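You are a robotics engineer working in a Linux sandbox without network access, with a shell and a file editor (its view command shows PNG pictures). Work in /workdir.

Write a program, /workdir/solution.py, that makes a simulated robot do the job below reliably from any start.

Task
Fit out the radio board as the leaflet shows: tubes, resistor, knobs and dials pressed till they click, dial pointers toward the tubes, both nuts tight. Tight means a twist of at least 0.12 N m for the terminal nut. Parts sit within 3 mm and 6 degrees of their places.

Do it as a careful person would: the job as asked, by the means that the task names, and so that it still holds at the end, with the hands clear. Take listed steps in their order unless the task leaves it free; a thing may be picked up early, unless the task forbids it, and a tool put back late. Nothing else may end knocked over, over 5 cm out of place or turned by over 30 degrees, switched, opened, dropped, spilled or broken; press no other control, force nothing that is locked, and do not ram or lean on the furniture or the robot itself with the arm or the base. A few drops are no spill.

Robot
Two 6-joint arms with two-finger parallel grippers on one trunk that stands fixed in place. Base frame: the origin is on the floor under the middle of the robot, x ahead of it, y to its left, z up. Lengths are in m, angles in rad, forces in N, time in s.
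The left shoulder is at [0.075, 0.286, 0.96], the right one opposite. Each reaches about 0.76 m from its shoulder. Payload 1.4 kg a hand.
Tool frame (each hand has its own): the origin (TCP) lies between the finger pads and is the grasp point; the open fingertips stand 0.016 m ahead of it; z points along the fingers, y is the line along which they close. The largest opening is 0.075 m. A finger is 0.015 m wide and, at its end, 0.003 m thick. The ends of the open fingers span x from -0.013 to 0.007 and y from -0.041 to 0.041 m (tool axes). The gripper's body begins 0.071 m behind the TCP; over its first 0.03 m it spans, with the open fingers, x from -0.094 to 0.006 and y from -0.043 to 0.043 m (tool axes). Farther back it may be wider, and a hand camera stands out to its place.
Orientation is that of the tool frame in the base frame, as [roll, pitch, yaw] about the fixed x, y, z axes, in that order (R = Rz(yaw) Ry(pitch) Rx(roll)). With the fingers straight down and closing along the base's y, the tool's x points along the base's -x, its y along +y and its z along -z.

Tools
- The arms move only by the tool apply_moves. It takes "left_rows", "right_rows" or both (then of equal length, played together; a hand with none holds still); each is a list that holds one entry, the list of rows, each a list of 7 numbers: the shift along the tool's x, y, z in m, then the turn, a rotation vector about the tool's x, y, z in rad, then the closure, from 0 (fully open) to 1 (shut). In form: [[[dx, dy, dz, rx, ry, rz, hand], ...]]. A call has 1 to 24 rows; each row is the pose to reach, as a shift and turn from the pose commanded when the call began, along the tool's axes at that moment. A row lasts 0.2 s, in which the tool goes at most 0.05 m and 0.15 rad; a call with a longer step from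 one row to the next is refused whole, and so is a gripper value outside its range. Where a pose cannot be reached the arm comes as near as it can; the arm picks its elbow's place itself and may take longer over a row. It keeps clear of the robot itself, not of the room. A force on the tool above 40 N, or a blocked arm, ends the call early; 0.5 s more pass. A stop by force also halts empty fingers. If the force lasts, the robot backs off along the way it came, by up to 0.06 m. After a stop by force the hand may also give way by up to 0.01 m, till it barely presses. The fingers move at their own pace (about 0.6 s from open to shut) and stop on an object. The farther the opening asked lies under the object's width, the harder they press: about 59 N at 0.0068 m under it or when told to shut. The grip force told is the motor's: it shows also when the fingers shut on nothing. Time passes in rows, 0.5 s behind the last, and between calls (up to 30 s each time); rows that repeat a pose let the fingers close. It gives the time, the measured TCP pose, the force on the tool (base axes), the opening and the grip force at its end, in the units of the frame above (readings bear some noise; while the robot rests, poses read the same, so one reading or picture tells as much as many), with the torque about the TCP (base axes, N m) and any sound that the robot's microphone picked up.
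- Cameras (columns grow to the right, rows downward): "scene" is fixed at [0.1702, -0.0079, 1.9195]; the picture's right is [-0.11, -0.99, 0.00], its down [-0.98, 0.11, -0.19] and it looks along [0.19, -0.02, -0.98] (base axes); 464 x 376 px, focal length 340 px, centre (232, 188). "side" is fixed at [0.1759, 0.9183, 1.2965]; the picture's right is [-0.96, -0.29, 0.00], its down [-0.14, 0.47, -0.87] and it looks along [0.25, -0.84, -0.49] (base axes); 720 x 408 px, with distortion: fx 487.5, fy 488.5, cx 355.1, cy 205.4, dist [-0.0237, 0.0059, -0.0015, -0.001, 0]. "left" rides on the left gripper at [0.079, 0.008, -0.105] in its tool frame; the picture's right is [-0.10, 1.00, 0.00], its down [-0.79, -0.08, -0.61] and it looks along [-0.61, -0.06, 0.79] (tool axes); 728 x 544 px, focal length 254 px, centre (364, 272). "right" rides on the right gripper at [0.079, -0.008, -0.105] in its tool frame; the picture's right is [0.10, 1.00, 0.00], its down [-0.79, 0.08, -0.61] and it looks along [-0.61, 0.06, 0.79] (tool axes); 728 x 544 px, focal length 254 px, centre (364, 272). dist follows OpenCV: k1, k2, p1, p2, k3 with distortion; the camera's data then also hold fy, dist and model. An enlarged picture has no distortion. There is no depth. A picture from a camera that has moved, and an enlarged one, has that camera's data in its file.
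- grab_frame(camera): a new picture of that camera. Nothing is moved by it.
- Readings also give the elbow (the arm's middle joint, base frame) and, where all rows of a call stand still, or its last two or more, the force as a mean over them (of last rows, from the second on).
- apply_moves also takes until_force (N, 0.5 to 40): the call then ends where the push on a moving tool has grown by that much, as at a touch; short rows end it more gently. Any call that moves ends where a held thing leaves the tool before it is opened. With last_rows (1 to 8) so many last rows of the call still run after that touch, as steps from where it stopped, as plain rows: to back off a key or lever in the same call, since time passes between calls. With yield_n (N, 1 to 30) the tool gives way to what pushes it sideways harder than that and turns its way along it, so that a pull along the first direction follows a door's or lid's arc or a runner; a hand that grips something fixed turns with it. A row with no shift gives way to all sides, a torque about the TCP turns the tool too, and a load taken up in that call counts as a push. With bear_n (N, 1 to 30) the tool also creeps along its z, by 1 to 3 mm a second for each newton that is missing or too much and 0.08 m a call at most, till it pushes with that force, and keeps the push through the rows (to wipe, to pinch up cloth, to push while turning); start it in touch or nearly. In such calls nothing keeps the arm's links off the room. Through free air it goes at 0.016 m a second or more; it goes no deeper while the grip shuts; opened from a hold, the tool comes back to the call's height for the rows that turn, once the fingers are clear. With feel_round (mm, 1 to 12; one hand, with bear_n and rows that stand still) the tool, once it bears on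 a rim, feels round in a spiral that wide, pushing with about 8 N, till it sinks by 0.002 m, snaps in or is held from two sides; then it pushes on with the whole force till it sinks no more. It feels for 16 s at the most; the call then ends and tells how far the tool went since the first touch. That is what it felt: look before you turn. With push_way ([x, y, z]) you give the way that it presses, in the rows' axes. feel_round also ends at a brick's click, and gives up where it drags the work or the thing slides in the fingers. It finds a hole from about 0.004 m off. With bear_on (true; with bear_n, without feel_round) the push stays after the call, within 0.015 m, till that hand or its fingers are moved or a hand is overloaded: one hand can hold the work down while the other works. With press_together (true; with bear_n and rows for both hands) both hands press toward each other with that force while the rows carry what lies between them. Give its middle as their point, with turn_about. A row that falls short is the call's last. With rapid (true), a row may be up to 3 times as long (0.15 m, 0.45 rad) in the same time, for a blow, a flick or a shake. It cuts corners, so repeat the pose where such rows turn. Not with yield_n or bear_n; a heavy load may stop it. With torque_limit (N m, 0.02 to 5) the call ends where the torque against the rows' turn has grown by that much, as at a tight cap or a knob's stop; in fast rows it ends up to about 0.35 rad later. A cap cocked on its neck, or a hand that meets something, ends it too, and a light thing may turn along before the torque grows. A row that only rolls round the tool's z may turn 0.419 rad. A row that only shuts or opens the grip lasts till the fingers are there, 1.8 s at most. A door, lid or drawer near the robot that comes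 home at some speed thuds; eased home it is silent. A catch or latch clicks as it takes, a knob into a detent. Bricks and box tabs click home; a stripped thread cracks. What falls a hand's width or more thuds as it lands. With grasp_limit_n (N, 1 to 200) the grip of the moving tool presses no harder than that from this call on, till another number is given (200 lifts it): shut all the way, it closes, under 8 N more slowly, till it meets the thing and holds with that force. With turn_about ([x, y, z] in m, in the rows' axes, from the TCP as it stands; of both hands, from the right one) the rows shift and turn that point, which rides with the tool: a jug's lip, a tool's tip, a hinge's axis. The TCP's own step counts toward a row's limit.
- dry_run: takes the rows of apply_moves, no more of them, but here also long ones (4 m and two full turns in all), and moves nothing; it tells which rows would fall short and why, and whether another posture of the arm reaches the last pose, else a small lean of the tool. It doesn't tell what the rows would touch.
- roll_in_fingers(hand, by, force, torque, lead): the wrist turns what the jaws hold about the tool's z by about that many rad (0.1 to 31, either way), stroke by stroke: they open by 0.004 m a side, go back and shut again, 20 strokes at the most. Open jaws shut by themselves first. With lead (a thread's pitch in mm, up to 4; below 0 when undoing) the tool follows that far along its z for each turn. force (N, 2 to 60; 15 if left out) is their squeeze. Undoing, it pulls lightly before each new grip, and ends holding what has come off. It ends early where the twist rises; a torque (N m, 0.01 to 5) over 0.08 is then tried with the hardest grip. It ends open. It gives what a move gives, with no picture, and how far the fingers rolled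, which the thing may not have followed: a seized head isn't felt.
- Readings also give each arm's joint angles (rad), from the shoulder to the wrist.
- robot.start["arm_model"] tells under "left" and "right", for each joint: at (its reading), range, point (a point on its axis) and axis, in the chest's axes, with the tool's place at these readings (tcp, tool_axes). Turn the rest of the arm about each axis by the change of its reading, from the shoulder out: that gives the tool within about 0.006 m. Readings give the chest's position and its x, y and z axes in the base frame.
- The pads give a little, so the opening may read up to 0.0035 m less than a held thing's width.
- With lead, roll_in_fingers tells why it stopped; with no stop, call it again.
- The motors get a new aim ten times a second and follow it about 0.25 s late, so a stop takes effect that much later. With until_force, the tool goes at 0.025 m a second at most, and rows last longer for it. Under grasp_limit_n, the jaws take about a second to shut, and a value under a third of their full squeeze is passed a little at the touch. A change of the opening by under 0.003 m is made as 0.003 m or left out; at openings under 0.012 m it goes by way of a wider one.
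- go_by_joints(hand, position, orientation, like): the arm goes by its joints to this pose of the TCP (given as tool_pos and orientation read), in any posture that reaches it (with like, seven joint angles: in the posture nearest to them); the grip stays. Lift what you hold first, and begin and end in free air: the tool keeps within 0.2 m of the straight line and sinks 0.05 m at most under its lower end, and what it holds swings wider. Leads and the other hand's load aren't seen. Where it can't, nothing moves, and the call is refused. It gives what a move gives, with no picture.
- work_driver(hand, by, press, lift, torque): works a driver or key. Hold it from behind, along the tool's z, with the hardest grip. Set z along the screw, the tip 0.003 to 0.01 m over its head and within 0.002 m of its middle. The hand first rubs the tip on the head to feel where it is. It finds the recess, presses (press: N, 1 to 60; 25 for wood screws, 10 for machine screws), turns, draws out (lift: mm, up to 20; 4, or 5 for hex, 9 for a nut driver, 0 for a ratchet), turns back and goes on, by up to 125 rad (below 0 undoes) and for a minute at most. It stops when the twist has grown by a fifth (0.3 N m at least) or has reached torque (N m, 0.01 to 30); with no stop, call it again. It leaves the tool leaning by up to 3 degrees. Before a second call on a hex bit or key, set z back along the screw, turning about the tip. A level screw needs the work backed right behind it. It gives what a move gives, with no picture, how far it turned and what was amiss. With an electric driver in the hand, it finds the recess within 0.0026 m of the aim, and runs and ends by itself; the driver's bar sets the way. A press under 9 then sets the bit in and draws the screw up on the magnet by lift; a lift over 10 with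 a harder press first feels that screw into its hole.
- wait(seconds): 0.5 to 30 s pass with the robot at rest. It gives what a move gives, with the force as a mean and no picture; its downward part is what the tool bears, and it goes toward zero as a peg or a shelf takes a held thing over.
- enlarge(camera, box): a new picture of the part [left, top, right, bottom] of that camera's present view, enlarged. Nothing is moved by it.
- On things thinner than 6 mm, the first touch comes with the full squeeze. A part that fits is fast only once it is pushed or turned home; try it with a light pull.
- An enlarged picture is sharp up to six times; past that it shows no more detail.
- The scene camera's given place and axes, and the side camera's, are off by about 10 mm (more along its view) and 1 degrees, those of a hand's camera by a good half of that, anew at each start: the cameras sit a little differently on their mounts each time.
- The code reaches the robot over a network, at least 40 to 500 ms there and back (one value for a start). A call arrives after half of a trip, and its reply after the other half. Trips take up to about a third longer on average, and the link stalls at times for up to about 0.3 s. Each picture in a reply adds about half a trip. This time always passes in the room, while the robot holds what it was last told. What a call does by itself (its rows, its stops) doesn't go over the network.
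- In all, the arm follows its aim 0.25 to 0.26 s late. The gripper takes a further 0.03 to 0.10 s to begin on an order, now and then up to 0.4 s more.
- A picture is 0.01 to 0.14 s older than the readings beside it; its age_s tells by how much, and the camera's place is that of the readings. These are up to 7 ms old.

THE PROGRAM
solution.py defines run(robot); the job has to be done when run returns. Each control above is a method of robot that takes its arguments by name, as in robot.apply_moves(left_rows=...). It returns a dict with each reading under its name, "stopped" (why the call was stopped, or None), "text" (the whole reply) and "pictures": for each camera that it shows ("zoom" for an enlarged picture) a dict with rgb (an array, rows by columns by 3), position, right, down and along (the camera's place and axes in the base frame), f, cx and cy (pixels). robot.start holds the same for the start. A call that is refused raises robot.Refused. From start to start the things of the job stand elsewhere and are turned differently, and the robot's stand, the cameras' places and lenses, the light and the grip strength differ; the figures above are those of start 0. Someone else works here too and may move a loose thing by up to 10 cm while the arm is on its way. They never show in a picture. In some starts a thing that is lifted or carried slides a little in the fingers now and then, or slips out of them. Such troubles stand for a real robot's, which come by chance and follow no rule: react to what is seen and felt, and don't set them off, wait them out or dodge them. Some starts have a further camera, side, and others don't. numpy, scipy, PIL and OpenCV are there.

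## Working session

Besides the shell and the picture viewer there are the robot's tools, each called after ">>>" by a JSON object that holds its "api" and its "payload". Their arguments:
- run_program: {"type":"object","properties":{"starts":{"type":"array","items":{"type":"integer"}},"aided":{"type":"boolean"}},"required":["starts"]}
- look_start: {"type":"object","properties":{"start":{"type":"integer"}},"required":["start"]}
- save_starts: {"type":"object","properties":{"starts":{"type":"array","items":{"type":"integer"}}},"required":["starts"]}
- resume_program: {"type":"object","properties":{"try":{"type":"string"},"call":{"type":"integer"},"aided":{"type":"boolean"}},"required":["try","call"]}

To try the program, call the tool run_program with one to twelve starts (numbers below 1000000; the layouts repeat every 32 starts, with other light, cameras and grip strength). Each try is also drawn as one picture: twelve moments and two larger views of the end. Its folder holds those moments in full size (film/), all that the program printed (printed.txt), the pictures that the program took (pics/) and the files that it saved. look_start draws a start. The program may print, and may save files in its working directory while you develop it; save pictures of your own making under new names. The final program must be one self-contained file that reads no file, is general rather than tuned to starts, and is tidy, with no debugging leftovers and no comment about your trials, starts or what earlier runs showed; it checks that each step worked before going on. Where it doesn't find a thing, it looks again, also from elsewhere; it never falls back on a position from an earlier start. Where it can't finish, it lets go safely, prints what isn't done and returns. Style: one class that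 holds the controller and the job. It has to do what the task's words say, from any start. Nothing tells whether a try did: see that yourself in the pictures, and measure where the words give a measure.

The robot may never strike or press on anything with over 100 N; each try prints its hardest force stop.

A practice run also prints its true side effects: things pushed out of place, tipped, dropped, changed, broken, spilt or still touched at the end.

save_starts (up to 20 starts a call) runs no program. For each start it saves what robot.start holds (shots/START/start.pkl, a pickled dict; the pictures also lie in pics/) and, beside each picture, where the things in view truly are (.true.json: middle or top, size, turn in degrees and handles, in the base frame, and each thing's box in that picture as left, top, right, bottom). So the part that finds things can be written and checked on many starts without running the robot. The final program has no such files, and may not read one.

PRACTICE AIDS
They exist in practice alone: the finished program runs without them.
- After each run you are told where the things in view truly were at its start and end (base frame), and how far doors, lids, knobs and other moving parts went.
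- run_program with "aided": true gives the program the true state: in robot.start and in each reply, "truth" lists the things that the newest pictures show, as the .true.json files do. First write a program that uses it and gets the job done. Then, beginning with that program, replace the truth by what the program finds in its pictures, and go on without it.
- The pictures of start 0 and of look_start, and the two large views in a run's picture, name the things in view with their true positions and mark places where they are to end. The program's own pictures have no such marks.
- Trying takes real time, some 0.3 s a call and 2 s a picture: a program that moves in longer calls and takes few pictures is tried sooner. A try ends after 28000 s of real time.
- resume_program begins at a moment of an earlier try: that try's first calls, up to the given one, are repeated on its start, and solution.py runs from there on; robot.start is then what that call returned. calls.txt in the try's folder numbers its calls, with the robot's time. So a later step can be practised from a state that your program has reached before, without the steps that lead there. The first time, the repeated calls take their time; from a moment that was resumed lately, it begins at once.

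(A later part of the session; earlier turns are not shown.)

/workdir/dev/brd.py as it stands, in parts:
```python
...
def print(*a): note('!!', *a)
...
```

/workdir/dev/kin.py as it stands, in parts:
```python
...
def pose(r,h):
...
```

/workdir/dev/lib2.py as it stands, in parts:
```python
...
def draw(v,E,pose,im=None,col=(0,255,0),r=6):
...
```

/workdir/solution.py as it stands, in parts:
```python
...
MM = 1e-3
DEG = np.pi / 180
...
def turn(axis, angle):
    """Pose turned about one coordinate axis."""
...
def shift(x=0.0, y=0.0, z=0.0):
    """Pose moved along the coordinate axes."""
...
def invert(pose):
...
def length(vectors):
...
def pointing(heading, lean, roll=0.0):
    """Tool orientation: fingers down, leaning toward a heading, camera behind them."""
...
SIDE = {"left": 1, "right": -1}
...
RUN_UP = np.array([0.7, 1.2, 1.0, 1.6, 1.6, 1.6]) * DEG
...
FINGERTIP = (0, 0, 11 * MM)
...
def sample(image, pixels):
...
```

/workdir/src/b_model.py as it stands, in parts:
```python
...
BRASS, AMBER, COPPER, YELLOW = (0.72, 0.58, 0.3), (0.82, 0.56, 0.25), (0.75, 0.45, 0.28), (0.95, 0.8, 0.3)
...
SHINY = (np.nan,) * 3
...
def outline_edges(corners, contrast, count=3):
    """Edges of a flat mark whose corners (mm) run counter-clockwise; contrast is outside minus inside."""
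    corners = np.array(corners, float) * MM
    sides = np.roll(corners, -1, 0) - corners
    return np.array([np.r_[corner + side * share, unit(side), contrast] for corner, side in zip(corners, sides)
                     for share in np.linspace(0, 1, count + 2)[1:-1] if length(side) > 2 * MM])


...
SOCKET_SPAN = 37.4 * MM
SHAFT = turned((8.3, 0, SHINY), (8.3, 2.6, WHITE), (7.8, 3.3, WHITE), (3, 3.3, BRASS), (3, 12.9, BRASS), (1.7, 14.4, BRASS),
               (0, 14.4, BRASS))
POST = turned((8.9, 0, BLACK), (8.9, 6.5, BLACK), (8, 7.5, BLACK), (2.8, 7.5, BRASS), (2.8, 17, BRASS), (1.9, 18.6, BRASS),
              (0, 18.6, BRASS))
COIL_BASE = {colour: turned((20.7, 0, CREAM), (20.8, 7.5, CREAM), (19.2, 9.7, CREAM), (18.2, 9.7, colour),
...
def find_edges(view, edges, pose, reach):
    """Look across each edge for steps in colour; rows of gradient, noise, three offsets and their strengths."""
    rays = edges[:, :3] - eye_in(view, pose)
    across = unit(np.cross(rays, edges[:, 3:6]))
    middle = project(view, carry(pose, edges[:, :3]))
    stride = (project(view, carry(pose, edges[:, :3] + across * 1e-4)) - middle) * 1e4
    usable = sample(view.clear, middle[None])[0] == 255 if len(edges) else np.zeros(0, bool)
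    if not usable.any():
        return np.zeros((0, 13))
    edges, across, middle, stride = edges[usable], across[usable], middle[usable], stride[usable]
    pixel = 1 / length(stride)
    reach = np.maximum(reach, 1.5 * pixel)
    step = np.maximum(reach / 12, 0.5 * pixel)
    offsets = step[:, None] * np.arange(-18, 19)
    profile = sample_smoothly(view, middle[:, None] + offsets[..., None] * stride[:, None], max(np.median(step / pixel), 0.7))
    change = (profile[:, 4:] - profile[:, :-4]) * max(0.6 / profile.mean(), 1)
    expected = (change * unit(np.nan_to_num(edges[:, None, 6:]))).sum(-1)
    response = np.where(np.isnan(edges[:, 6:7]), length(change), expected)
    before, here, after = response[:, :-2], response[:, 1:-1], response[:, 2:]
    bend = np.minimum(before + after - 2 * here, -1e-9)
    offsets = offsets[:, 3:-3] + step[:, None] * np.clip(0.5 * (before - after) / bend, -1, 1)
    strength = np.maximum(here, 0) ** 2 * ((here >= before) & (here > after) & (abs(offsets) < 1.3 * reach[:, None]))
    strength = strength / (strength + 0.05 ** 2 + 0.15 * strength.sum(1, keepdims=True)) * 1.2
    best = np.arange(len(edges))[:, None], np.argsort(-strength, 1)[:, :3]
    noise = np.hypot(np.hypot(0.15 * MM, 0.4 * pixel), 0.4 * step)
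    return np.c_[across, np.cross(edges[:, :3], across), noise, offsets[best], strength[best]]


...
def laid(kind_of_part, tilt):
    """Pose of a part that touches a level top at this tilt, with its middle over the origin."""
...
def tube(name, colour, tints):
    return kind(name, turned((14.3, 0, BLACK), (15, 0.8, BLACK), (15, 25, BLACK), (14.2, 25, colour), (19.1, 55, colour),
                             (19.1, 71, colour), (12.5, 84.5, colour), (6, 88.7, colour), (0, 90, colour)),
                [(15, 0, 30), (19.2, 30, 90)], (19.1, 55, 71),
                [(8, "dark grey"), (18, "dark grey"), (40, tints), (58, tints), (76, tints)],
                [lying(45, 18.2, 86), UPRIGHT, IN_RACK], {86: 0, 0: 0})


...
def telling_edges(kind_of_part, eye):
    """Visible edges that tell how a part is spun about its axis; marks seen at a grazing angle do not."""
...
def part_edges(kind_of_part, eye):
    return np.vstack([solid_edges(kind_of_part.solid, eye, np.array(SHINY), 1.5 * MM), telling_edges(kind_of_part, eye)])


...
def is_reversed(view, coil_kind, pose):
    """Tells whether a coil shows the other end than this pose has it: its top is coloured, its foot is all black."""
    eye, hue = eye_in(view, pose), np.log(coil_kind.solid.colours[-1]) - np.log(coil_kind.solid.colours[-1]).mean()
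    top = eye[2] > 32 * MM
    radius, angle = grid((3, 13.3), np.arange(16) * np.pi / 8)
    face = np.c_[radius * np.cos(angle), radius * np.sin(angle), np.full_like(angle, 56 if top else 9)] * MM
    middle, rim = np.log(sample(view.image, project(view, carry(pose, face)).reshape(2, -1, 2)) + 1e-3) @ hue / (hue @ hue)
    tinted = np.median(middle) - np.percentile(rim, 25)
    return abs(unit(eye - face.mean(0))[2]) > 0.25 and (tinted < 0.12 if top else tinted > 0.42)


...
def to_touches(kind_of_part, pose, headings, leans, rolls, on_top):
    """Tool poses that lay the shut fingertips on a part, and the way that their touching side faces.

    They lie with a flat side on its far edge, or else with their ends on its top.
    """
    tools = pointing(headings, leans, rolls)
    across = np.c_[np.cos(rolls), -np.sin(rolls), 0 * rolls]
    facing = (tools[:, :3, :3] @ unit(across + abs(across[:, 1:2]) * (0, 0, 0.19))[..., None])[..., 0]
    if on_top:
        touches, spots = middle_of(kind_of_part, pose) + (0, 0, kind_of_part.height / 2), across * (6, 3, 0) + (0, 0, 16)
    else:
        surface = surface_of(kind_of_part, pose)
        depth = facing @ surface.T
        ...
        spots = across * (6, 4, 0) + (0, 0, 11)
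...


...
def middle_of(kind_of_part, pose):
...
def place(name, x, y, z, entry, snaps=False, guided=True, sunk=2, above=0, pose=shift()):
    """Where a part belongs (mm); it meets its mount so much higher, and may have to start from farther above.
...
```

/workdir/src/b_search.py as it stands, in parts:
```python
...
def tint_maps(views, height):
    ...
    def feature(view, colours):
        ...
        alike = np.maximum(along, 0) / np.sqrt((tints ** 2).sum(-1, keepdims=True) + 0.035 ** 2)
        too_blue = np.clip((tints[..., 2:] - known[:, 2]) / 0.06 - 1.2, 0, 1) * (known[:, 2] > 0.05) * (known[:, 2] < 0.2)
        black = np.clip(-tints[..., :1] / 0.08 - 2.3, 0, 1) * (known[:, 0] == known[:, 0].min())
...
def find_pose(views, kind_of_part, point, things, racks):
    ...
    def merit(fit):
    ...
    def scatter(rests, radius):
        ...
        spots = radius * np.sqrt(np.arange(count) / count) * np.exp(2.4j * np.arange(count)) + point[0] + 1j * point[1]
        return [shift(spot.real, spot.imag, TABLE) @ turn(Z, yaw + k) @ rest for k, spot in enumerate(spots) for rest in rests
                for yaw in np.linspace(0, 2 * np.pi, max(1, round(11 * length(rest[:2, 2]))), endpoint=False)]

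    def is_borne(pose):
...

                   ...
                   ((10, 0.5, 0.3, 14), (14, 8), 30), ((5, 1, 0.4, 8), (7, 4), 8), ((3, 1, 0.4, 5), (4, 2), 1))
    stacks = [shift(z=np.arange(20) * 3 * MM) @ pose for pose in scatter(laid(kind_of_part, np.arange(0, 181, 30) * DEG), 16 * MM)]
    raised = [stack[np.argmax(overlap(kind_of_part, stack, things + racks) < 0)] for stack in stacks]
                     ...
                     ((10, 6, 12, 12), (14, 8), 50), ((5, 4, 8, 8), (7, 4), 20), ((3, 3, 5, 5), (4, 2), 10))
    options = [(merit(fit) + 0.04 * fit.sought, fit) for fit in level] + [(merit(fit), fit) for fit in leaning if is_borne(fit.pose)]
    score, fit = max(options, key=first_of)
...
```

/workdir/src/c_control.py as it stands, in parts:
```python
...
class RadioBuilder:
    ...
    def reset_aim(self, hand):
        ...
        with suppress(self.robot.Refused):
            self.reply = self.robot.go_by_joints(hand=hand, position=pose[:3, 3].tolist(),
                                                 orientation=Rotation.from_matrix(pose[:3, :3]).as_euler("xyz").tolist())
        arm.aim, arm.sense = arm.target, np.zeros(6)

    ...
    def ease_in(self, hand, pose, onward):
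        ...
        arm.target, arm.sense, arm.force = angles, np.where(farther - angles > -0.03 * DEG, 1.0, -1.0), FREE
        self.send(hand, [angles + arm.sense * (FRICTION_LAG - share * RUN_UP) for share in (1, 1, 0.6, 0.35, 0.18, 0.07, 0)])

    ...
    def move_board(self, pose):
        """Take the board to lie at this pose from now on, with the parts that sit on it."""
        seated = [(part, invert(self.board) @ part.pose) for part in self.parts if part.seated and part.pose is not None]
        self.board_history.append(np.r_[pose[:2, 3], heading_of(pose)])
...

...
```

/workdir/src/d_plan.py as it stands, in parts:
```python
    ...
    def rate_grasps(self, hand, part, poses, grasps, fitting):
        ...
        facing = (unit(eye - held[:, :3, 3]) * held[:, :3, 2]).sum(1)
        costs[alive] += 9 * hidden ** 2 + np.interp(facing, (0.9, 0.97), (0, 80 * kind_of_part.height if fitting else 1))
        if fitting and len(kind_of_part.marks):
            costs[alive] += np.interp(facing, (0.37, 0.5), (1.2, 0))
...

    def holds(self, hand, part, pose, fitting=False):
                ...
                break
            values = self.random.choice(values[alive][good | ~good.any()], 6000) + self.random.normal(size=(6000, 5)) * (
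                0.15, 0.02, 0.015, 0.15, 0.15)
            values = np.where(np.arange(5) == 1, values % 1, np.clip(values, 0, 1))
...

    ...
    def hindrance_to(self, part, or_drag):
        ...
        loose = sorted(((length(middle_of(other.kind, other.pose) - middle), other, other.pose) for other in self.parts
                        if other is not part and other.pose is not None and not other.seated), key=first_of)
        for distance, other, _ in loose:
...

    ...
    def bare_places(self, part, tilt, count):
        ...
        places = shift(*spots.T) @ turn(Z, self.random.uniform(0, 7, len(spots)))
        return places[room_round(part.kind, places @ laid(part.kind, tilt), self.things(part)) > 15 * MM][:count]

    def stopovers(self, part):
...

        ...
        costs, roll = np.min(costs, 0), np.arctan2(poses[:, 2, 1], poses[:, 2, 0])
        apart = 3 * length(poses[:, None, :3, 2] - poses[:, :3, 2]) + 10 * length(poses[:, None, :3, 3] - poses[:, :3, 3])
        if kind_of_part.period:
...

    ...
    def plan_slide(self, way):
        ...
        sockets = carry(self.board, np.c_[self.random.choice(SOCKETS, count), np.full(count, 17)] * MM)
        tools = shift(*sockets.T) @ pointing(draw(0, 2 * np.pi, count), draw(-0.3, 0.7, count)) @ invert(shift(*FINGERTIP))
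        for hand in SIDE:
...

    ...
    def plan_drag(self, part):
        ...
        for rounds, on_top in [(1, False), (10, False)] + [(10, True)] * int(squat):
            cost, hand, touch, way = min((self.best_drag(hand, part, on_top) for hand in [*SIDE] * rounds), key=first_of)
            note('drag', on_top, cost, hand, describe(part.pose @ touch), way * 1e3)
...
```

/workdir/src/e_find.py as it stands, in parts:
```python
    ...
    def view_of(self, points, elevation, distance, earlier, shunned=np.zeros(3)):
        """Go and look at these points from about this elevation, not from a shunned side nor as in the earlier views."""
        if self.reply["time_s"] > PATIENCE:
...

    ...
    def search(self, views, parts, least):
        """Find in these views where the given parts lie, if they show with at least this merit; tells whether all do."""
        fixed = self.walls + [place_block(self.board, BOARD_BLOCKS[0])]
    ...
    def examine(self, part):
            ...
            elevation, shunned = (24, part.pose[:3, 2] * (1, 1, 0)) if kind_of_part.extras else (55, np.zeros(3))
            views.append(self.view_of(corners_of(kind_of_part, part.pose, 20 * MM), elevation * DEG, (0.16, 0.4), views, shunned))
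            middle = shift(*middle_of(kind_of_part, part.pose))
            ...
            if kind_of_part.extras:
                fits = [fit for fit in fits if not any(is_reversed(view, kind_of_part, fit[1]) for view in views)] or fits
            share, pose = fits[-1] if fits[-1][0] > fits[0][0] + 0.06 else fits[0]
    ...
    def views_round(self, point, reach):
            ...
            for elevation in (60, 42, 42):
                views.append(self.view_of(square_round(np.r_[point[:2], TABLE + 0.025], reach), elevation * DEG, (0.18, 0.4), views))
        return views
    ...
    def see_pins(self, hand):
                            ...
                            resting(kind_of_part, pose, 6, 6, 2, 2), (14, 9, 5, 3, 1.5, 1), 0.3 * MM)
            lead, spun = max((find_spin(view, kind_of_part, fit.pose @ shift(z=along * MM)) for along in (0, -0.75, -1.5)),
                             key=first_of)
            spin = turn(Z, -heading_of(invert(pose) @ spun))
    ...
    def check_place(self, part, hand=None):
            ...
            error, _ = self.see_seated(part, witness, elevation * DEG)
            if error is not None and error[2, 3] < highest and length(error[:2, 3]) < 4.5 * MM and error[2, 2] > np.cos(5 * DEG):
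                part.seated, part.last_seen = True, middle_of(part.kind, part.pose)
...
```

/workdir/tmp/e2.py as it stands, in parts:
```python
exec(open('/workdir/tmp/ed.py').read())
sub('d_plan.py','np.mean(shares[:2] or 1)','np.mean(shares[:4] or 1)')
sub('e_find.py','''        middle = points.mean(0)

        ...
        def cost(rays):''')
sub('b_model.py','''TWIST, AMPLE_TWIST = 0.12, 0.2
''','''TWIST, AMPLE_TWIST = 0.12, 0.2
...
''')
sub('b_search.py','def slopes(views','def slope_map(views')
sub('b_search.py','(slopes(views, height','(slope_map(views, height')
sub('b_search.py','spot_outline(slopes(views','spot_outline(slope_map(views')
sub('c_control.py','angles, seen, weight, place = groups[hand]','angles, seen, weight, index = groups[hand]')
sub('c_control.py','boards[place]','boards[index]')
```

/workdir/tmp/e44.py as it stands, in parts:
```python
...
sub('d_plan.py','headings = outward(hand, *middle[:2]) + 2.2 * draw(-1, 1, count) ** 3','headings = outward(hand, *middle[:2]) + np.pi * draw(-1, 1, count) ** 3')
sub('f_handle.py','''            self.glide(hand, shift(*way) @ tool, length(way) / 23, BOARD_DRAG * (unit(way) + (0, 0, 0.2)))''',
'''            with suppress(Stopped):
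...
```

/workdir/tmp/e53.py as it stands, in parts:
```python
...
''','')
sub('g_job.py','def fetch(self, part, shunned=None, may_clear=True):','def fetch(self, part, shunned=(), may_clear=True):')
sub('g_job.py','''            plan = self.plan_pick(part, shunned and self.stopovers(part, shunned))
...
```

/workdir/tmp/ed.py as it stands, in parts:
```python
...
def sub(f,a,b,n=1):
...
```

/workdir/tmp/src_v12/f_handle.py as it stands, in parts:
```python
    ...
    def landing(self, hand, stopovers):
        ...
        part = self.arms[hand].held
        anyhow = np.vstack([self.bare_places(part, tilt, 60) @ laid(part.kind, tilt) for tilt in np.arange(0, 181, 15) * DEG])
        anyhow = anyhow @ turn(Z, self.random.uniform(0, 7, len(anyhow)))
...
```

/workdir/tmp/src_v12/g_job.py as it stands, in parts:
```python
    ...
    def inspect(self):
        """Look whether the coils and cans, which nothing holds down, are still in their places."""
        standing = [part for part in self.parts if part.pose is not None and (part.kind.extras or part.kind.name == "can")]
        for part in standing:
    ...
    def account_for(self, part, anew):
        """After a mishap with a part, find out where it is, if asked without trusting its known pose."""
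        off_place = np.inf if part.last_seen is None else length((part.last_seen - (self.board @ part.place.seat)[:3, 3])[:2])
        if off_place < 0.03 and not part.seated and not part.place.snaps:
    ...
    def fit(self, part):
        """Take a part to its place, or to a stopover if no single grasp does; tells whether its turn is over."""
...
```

```bash
cd /workdir && cp solution.py tmp/before_wrap.py && cat > tmp/e3.py <<'E'
exec(open('/workdir/tmp/ed.py').read())
def brk(f, a, b, n): sub(f, a + ' ' + b, a + '\n' + ' ' * n + b)
sub('b_model.py','''(3, 12.9, BRASS), (1.7, 14.4, BRASS),
               (0, 14.4''','''(3, 12.9, BRASS),
               (1.7, 14.4, BRASS), (0, 14.4''')
sub('b_model.py','''(2.8, 17, BRASS), (1.9, 18.6, BRASS),
              (0, 18.6''','''(2.8, 17, BRASS),
              (1.9, 18.6, BRASS), (0, 18.6''')
brk('b_model.py','offsets[..., None] * stride[:, None],','max(np.median',30)
sub('b_model.py','''(14.2, 25, colour), (19.1, 55, colour),
                             (19.1, 71, colour), (12.5, 84.5, colour), (6, 88.7, colour), (0, 90, colour)),''','''(14.2, 25, colour),
                             (19.1, 55, colour), (19.1, 71, colour), (12.5, 84.5, colour), (6, 88.7, colour),
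                             (0, 90, colour)),''')
brk('b_model.py','np.array(SHINY), 1.5 * MM),','telling_edges(kind_of_part, eye)])',22)
brk('b_model.py','.reshape(2, -1, 2))','+ 1e-3) @ hue',25)
sub('b_model.py','''        touches, spots = middle_of(kind_of_part, pose) + (0, 0, kind_of_part.height / 2), across * (6, 3, 0) + (0, 0, 16)
''','''        touches = middle_of(kind_of_part, pose) + (0, 0, kind_of_part.height / 2)
        spots = across * (6, 3, 0) + (0, 0, 16)
''')
sub('b_search.py','too_blue = np.clip((tints[..., 2:] - known[:, 2]) / 0.06 - 1.2, 0, 1) * (known[:, 2] > 0.05) * (known[:, 2] < 0.2)','''too_blue = (np.clip((tints[..., 2:] - known[:, 2]) / 0.06 - 1.2, 0, 1)
                    * (known[:, 2] > 0.05) * (known[:, 2] < 0.2))''')
brk('b_search.py','turn(Z, yaw + k) @ rest','for k, spot',16)
brk('b_search.py','3 * MM) @ pose','for pose in scatter',14)
sub('b_search.py','options = [(merit(fit) + 0.04 * fit.sought, fit) for fit in level] + [(merit(fit), fit) for fit in leaning if is_borne(fit.pose)]','''options = ([(merit(fit) + 0.04 * fit.sought, fit) for fit in level]
               + [(merit(fit), fit) for fit in leaning if is_borne(fit.pose)])''')
sub('c_control.py','''go_by_joints(hand=hand, position=pose[:3, 3].tolist(),
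                                                 orientation''','''go_by_joints(
                hand=hand, position=pose[:3, 3].tolist(),
                orientation''')
brk('c_control.py','share * RUN_UP)','for share in',25)
brk('c_control.py','for part in self.parts','if part.seated and part.pose is not None]',18)
sub('d_plan.py','costs[alive] += 9 * hidden ** 2 + np.interp(facing, (0.9, 0.97), (0, 80 * kind_of_part.height if fitting else 1))','''costs[alive] += 9 * hidden ** 2 + np.interp(facing, (0.9, 0.97),
                                                    (0, 80 * kind_of_part.height if fitting else 1))''')
sub('d_plan.py','''values = self.random.choice(values[alive][good | ~good.any()], 6000) + self.random.normal(size=(6000, 5)) * (
                0.15, 0.02, 0.015, 0.15, 0.15)''','''values = (self.random.choice(values[alive][good | ~good.any()], 6000)
                      + self.random.normal(size=(6000, 5)) * (0.15, 0.02, 0.015, 0.15, 0.15))''')
sub('d_plan.py','apart = 3 * length(poses[:, None, :3, 2] - poses[:, :3, 2]) + 10 * length(poses[:, None, :3, 3] - poses[:, :3, 3])','''apart = (3 * length(poses[:, None, :3, 2] - poses[:, :3, 2])
                 + 10 * length(poses[:, None, :3, 3] - poses[:, :3, 3]))''')
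sub('d_plan.py','tools = shift(*sockets.T) @ pointing(draw(0, 2 * np.pi, count), draw(-0.3, 0.7, count)) @ invert(shift(*FINGERTIP))','''tools = (shift(*sockets.T) @ pointing(draw(0, 2 * np.pi, count), draw(-0.3, 0.7, count))
                 @ invert(shift(*FINGERTIP)))''')
brk('d_plan.py','for hand in [*SIDE] * rounds),','key=first_of)',41)
sub('e_find.py','Go and look at these points from about this elevation, not from a shunned side nor as in the earlier views.','Go and look at these points from about this elevation, not from a shunned side nor as in earlier views.')
sub('e_find.py','Find in these views where the given parts lie, if they show with at least this merit; tells whether all do.','Find the given parts in these views, if they show with at least this merit; tells whether all do.')
brk('e_find.py','20 * MM), elevation * DEG,','(0.16, 0.4), views, shunned))',38)
brk('e_find.py','fits = [fit for fit in fits','if not any(is_reversed',24)
brk('e_find.py','TABLE + 0.025], reach),','elevation * DEG',42)
sub('e_find.py','''shift(z=along * MM)) for along in (0, -0.75, -1.5)),
                             key=first_of)''','''shift(z=along * MM))
                              for along in (0, -0.75, -1.5)), key=first_of)''')
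sub('e_find.py','if error is not None and error[2, 3] < highest and length(error[:2, 3]) < 4.5 * MM and error[2, 2] > np.cos(5 * DEG):','''if (error is not None and error[2, 3] < highest and length(error[:2, 3]) < 4.5 * MM
                    and error[2, 2] > np.cos(5 * DEG)):''')
brk('f_handle.py','laid(part.kind, tilt)','for tilt in np.arange(0, 181, 15)',28)
brk('g_job.py','standing = [part for part in self.parts','if part.pose is not None and (part',20)
sub('g_job.py','off_place = np.inf if part.last_seen is None else length((part.last_seen - (self.board @ part.place.seat)[:3, 3])[:2])','''off_place = (np.inf if part.last_seen is None
                     else length((part.last_seen - (self.board @ part.place.seat)[:3, 3])[:2]))''')
E
python tmp/e3.py; ./mkfinal.sh; python - <<'E'
import ast,difflib
a,b=[ast.unparse(ast.parse(open(f).read())).splitlines() for f in ('/workdir/tmp/before_wrap.py','/workdir/solution.py')]
print('\n'.join(l for l in difflib.unified_diff(a,b,n=0,lineterm='')))
E
grep -n "note\b\|describe\|LEADS\|open(\|pickle" solution.py; python -m pyflakes solution.py 2>&1 | head; grep -n '#' solution.py | cut -c1-170; cat dev/lint.py
```

```text
unused globals set()
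unused methods set()
undefined self attrs set() unread set()
2454 lines; over 120: 0 over 130: []
--- 
+++ 
@@ -501 +501,2 @@
-        touches, spots = (middle_of(kind_of_part, pose) + (0, 0, kind_of_part.height / 2), across * (6, 3, 0) + (0, 0, 16))
+        touches = middle_of(kind_of_part, pose) + (0, 0, kind_of_part.height / 2)
+        spots = across * (6, 3, 0) + (0, 0, 16)
@@ -1338 +1339 @@
-        """Go and look at these points from about this elevation, not from a shunned side nor as in the earlier views."""
+        """Go and look at these points from about this elevation, not from a shunned side nor as in earlier views."""
@@ -1353 +1354 @@
-        """Find in these views where the given parts lie, if they show with at least this merit; tells whether all do."""
+        """Find the given parts in these views, if they show with at least this merit; tells whether all do."""
python3.13: No module named pyflakes
97:# The robot. Each joint is given by its axis and its offset from the joint before.
117:# Spread of an arm's errors: joint offsets, sag, foot pose and camera mount.
120:# Corners (x, z, thickness) of a finger and (x, y, z) of the gripper's body.
177:# Colours are square roots of RGB. Shiny surfaces take any colour, so they have none.
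247:# The board. Its frame lies in the middle of its top, x along it, y toward the tubes.
389:# Maps of the table seen from above: rows run along x, columns along y.
485:# Balls that cover a finger (x, z, radius) and the rest of the hand (x, y, z, radius).
518:# The parts. Their frames lie in the middle of their feet, z along their axes.
572:# The kinds that are easiest to tell come first.
636:# The flat face of a finger: rows (a, b, c) of a x + b z < c.
754:# Seconds after which the job is given up.
757:# Where a mount may truly lie from where it is seen, along and across the line of sight, and how likely that is.
760:# Spins that are tried in turn where a coil's pins only bite.
762:# Pushes that follow each other until a part clicks; those from the sides free one that jams.
764:# The hands can work on places that lie between these distances ahead; the board slides under about this push.
768:# Tool places (x, y to the arm's side, heading, lean) that overlook the table's middle and all of it.
789:# Searching the table. Tints are differences from the wood in brightness, red over green and blue over green.
877:    # A chequer fills the rest: it leaves a median alone.
892:        # Glare pales the wood, and with it the difference in hue between wood and part.
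969:        # A hole in a rack looks much like a low, round part.
975:    # Once the clear finds are out of the way, a second round turns up fainter ones.
983:        # Tints alone can miss a shiny part by its whole width, so the best leads left are tried all round.
1081:        # A search that comes up empty or a fit that has no solution raises ValueError.
1095:    # Kinematics
1116:    # Motion
1181:    # Looking
1201:        # The told camera pose gives steadier motor angles than their readings, but for an offset.
1214:    # Calibration
1301:    # Keeping clear
1411:    # Choosing grasps
1439:        # The hand's camera has to see the part, past other things and not from its end.
1449:            # Pressing aims the soft arm well past the seat, and that aim has to be clear of the trunk.
1526:        # Where a second stopover is needed, it helps to lie near a good one and much like it.
1533:        # A coil stands on its pins only just, and what rolls a little near the trunk is hard to get at.
1597:        # A steep side hooks the part well, but would tip a tall one.
1613:        # A part that seems to reach into the wall shows that the wall stands farther off.
1621:                # The whole way may lead past the spots where a grasp reaches it.
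1626:    # Finding things
1666:        # Those nearest to the row of sockets go first, before tall tubes stand beside them.
1713:            # A coil's pins show from low down, and not from its top end.
1808:            # It may lie where another part is wrongly taken to be.
1861:        # A loose fit always finds a few edges more; the farther it has strayed, the more it has to gain.
1924:        # The mount holds it from the sides, which settles what one view leaves open.
1943:    # Handling
2178:    # Tightening
2250:    # The job
import ast,sys,builtins,re
src=open(sys.argv[1]).read(); T=ast.parse(src)
loads={n.id for n in ast.walk(T) if isinstance(n,ast.Name) and isinstance(n.ctx,ast.Load)}
attrs={n.attr for n in ast.walk(T) if isinstance(n,ast.Attribute) and isinstance(n.ctx,ast.Load)}
top=set()
for n in T.body:
    if isinstance(n,(ast.FunctionDef,ast.ClassDef)): top.add(n.name)
    elif isinstance(n,ast.Assign): top|={x.id for t in n.targets for x in ast.walk(t) if isinstance(x,ast.Name)}
    elif isinstance(n,(ast.Import,ast.ImportFrom)): top|={a.asname or a.name for a in n.names}
print('unused globals',top-loads-{'run'})
def check(f,outer):
    st={x.id for x in ast.walk(f) if isinstance(x,ast.Name) and isinstance(x.ctx,ast.Store)}
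    args={a.arg for x in ast.walk(f) if isinstance(x,ast.arguments) for a in x.args+x.kwonlyargs+([x.vararg] if x.vararg else [])}
    st|={x.name for x in ast.walk(f) if isinstance(x,(ast.FunctionDef,ast.ExceptHandler)) and x is not f and x.name}
    ld={x.id for x in ast.walk(f) if isinstance(x,ast.Name) and isinstance(x.ctx,ast.Load)}
    if (st|args)-ld-{'_','self'}: print('unused in',f.name,(st|args)-ld-{'_','self'})
    if ld-st-args-top-set(dir(builtins)): print('UNDEFINED in',f.name,ld-st-args-top-set(dir(builtins)))
    if (st|args)&top: print('shadows in',f.name,(st|args)&top)
for n in T.body:
    if isinstance(n,ast.FunctionDef): check(n,top)
    if isinstance(n,ast.ClassDef):
        ms={m.name for m in n.body if isinstance(m,ast.FunctionDef)}
        for m in n.body:
            if isinstance(m,ast.FunctionDef): check(m,top)
        if ms:
            print('unused methods',ms-attrs-{'__init__'})
            sa={x.attr for x in ast.walk(n) if isinstance(x,ast.Attribute) and isinstance(x.value,ast.Name) and x.value.id=='self'}
            ss={x.attr for x in ast.walk(n) if isinstance(x,ast.Attribute) and isinstance(x.value,ast.Name) and x.value.id=='self' and isinstance(x.ctx,ast.Store)}
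            print('undefined self attrs',sa-ss-ms,'unread',ss-attrs)
L=src.split('\n'); print(len(L),'lines; over 120:',sum(len(l)>120 for l in L),'over 130:',[k+1 for k,l in enumerate(L) if len(l)>130])
```

```bash
cd /workdir && cp solution.py tmp/final_v1.py && cp -r src tmp/src_v13 && python -c "
import random
r=random.SystemRandom(); L=r.sample(range(32),10); s=sorted(32*r.randrange(10,3000)+l for l in L); print(s,[x%32 for x in s])"; free -m | head -2; df -h /workdir | tail -1
```

```text
[13521, 23246, 26966, 27174, 28931, 40023, 56011, 66863, 75225, 83628] [17, 14, 22, 6, 3, 23, 11, 15, 25, 12]
               total        used        free      shared  buff/cache   available
Mem:            3984         374        3369          13         516        3610
/dev/vda        252G   23G   59G  28% /
```

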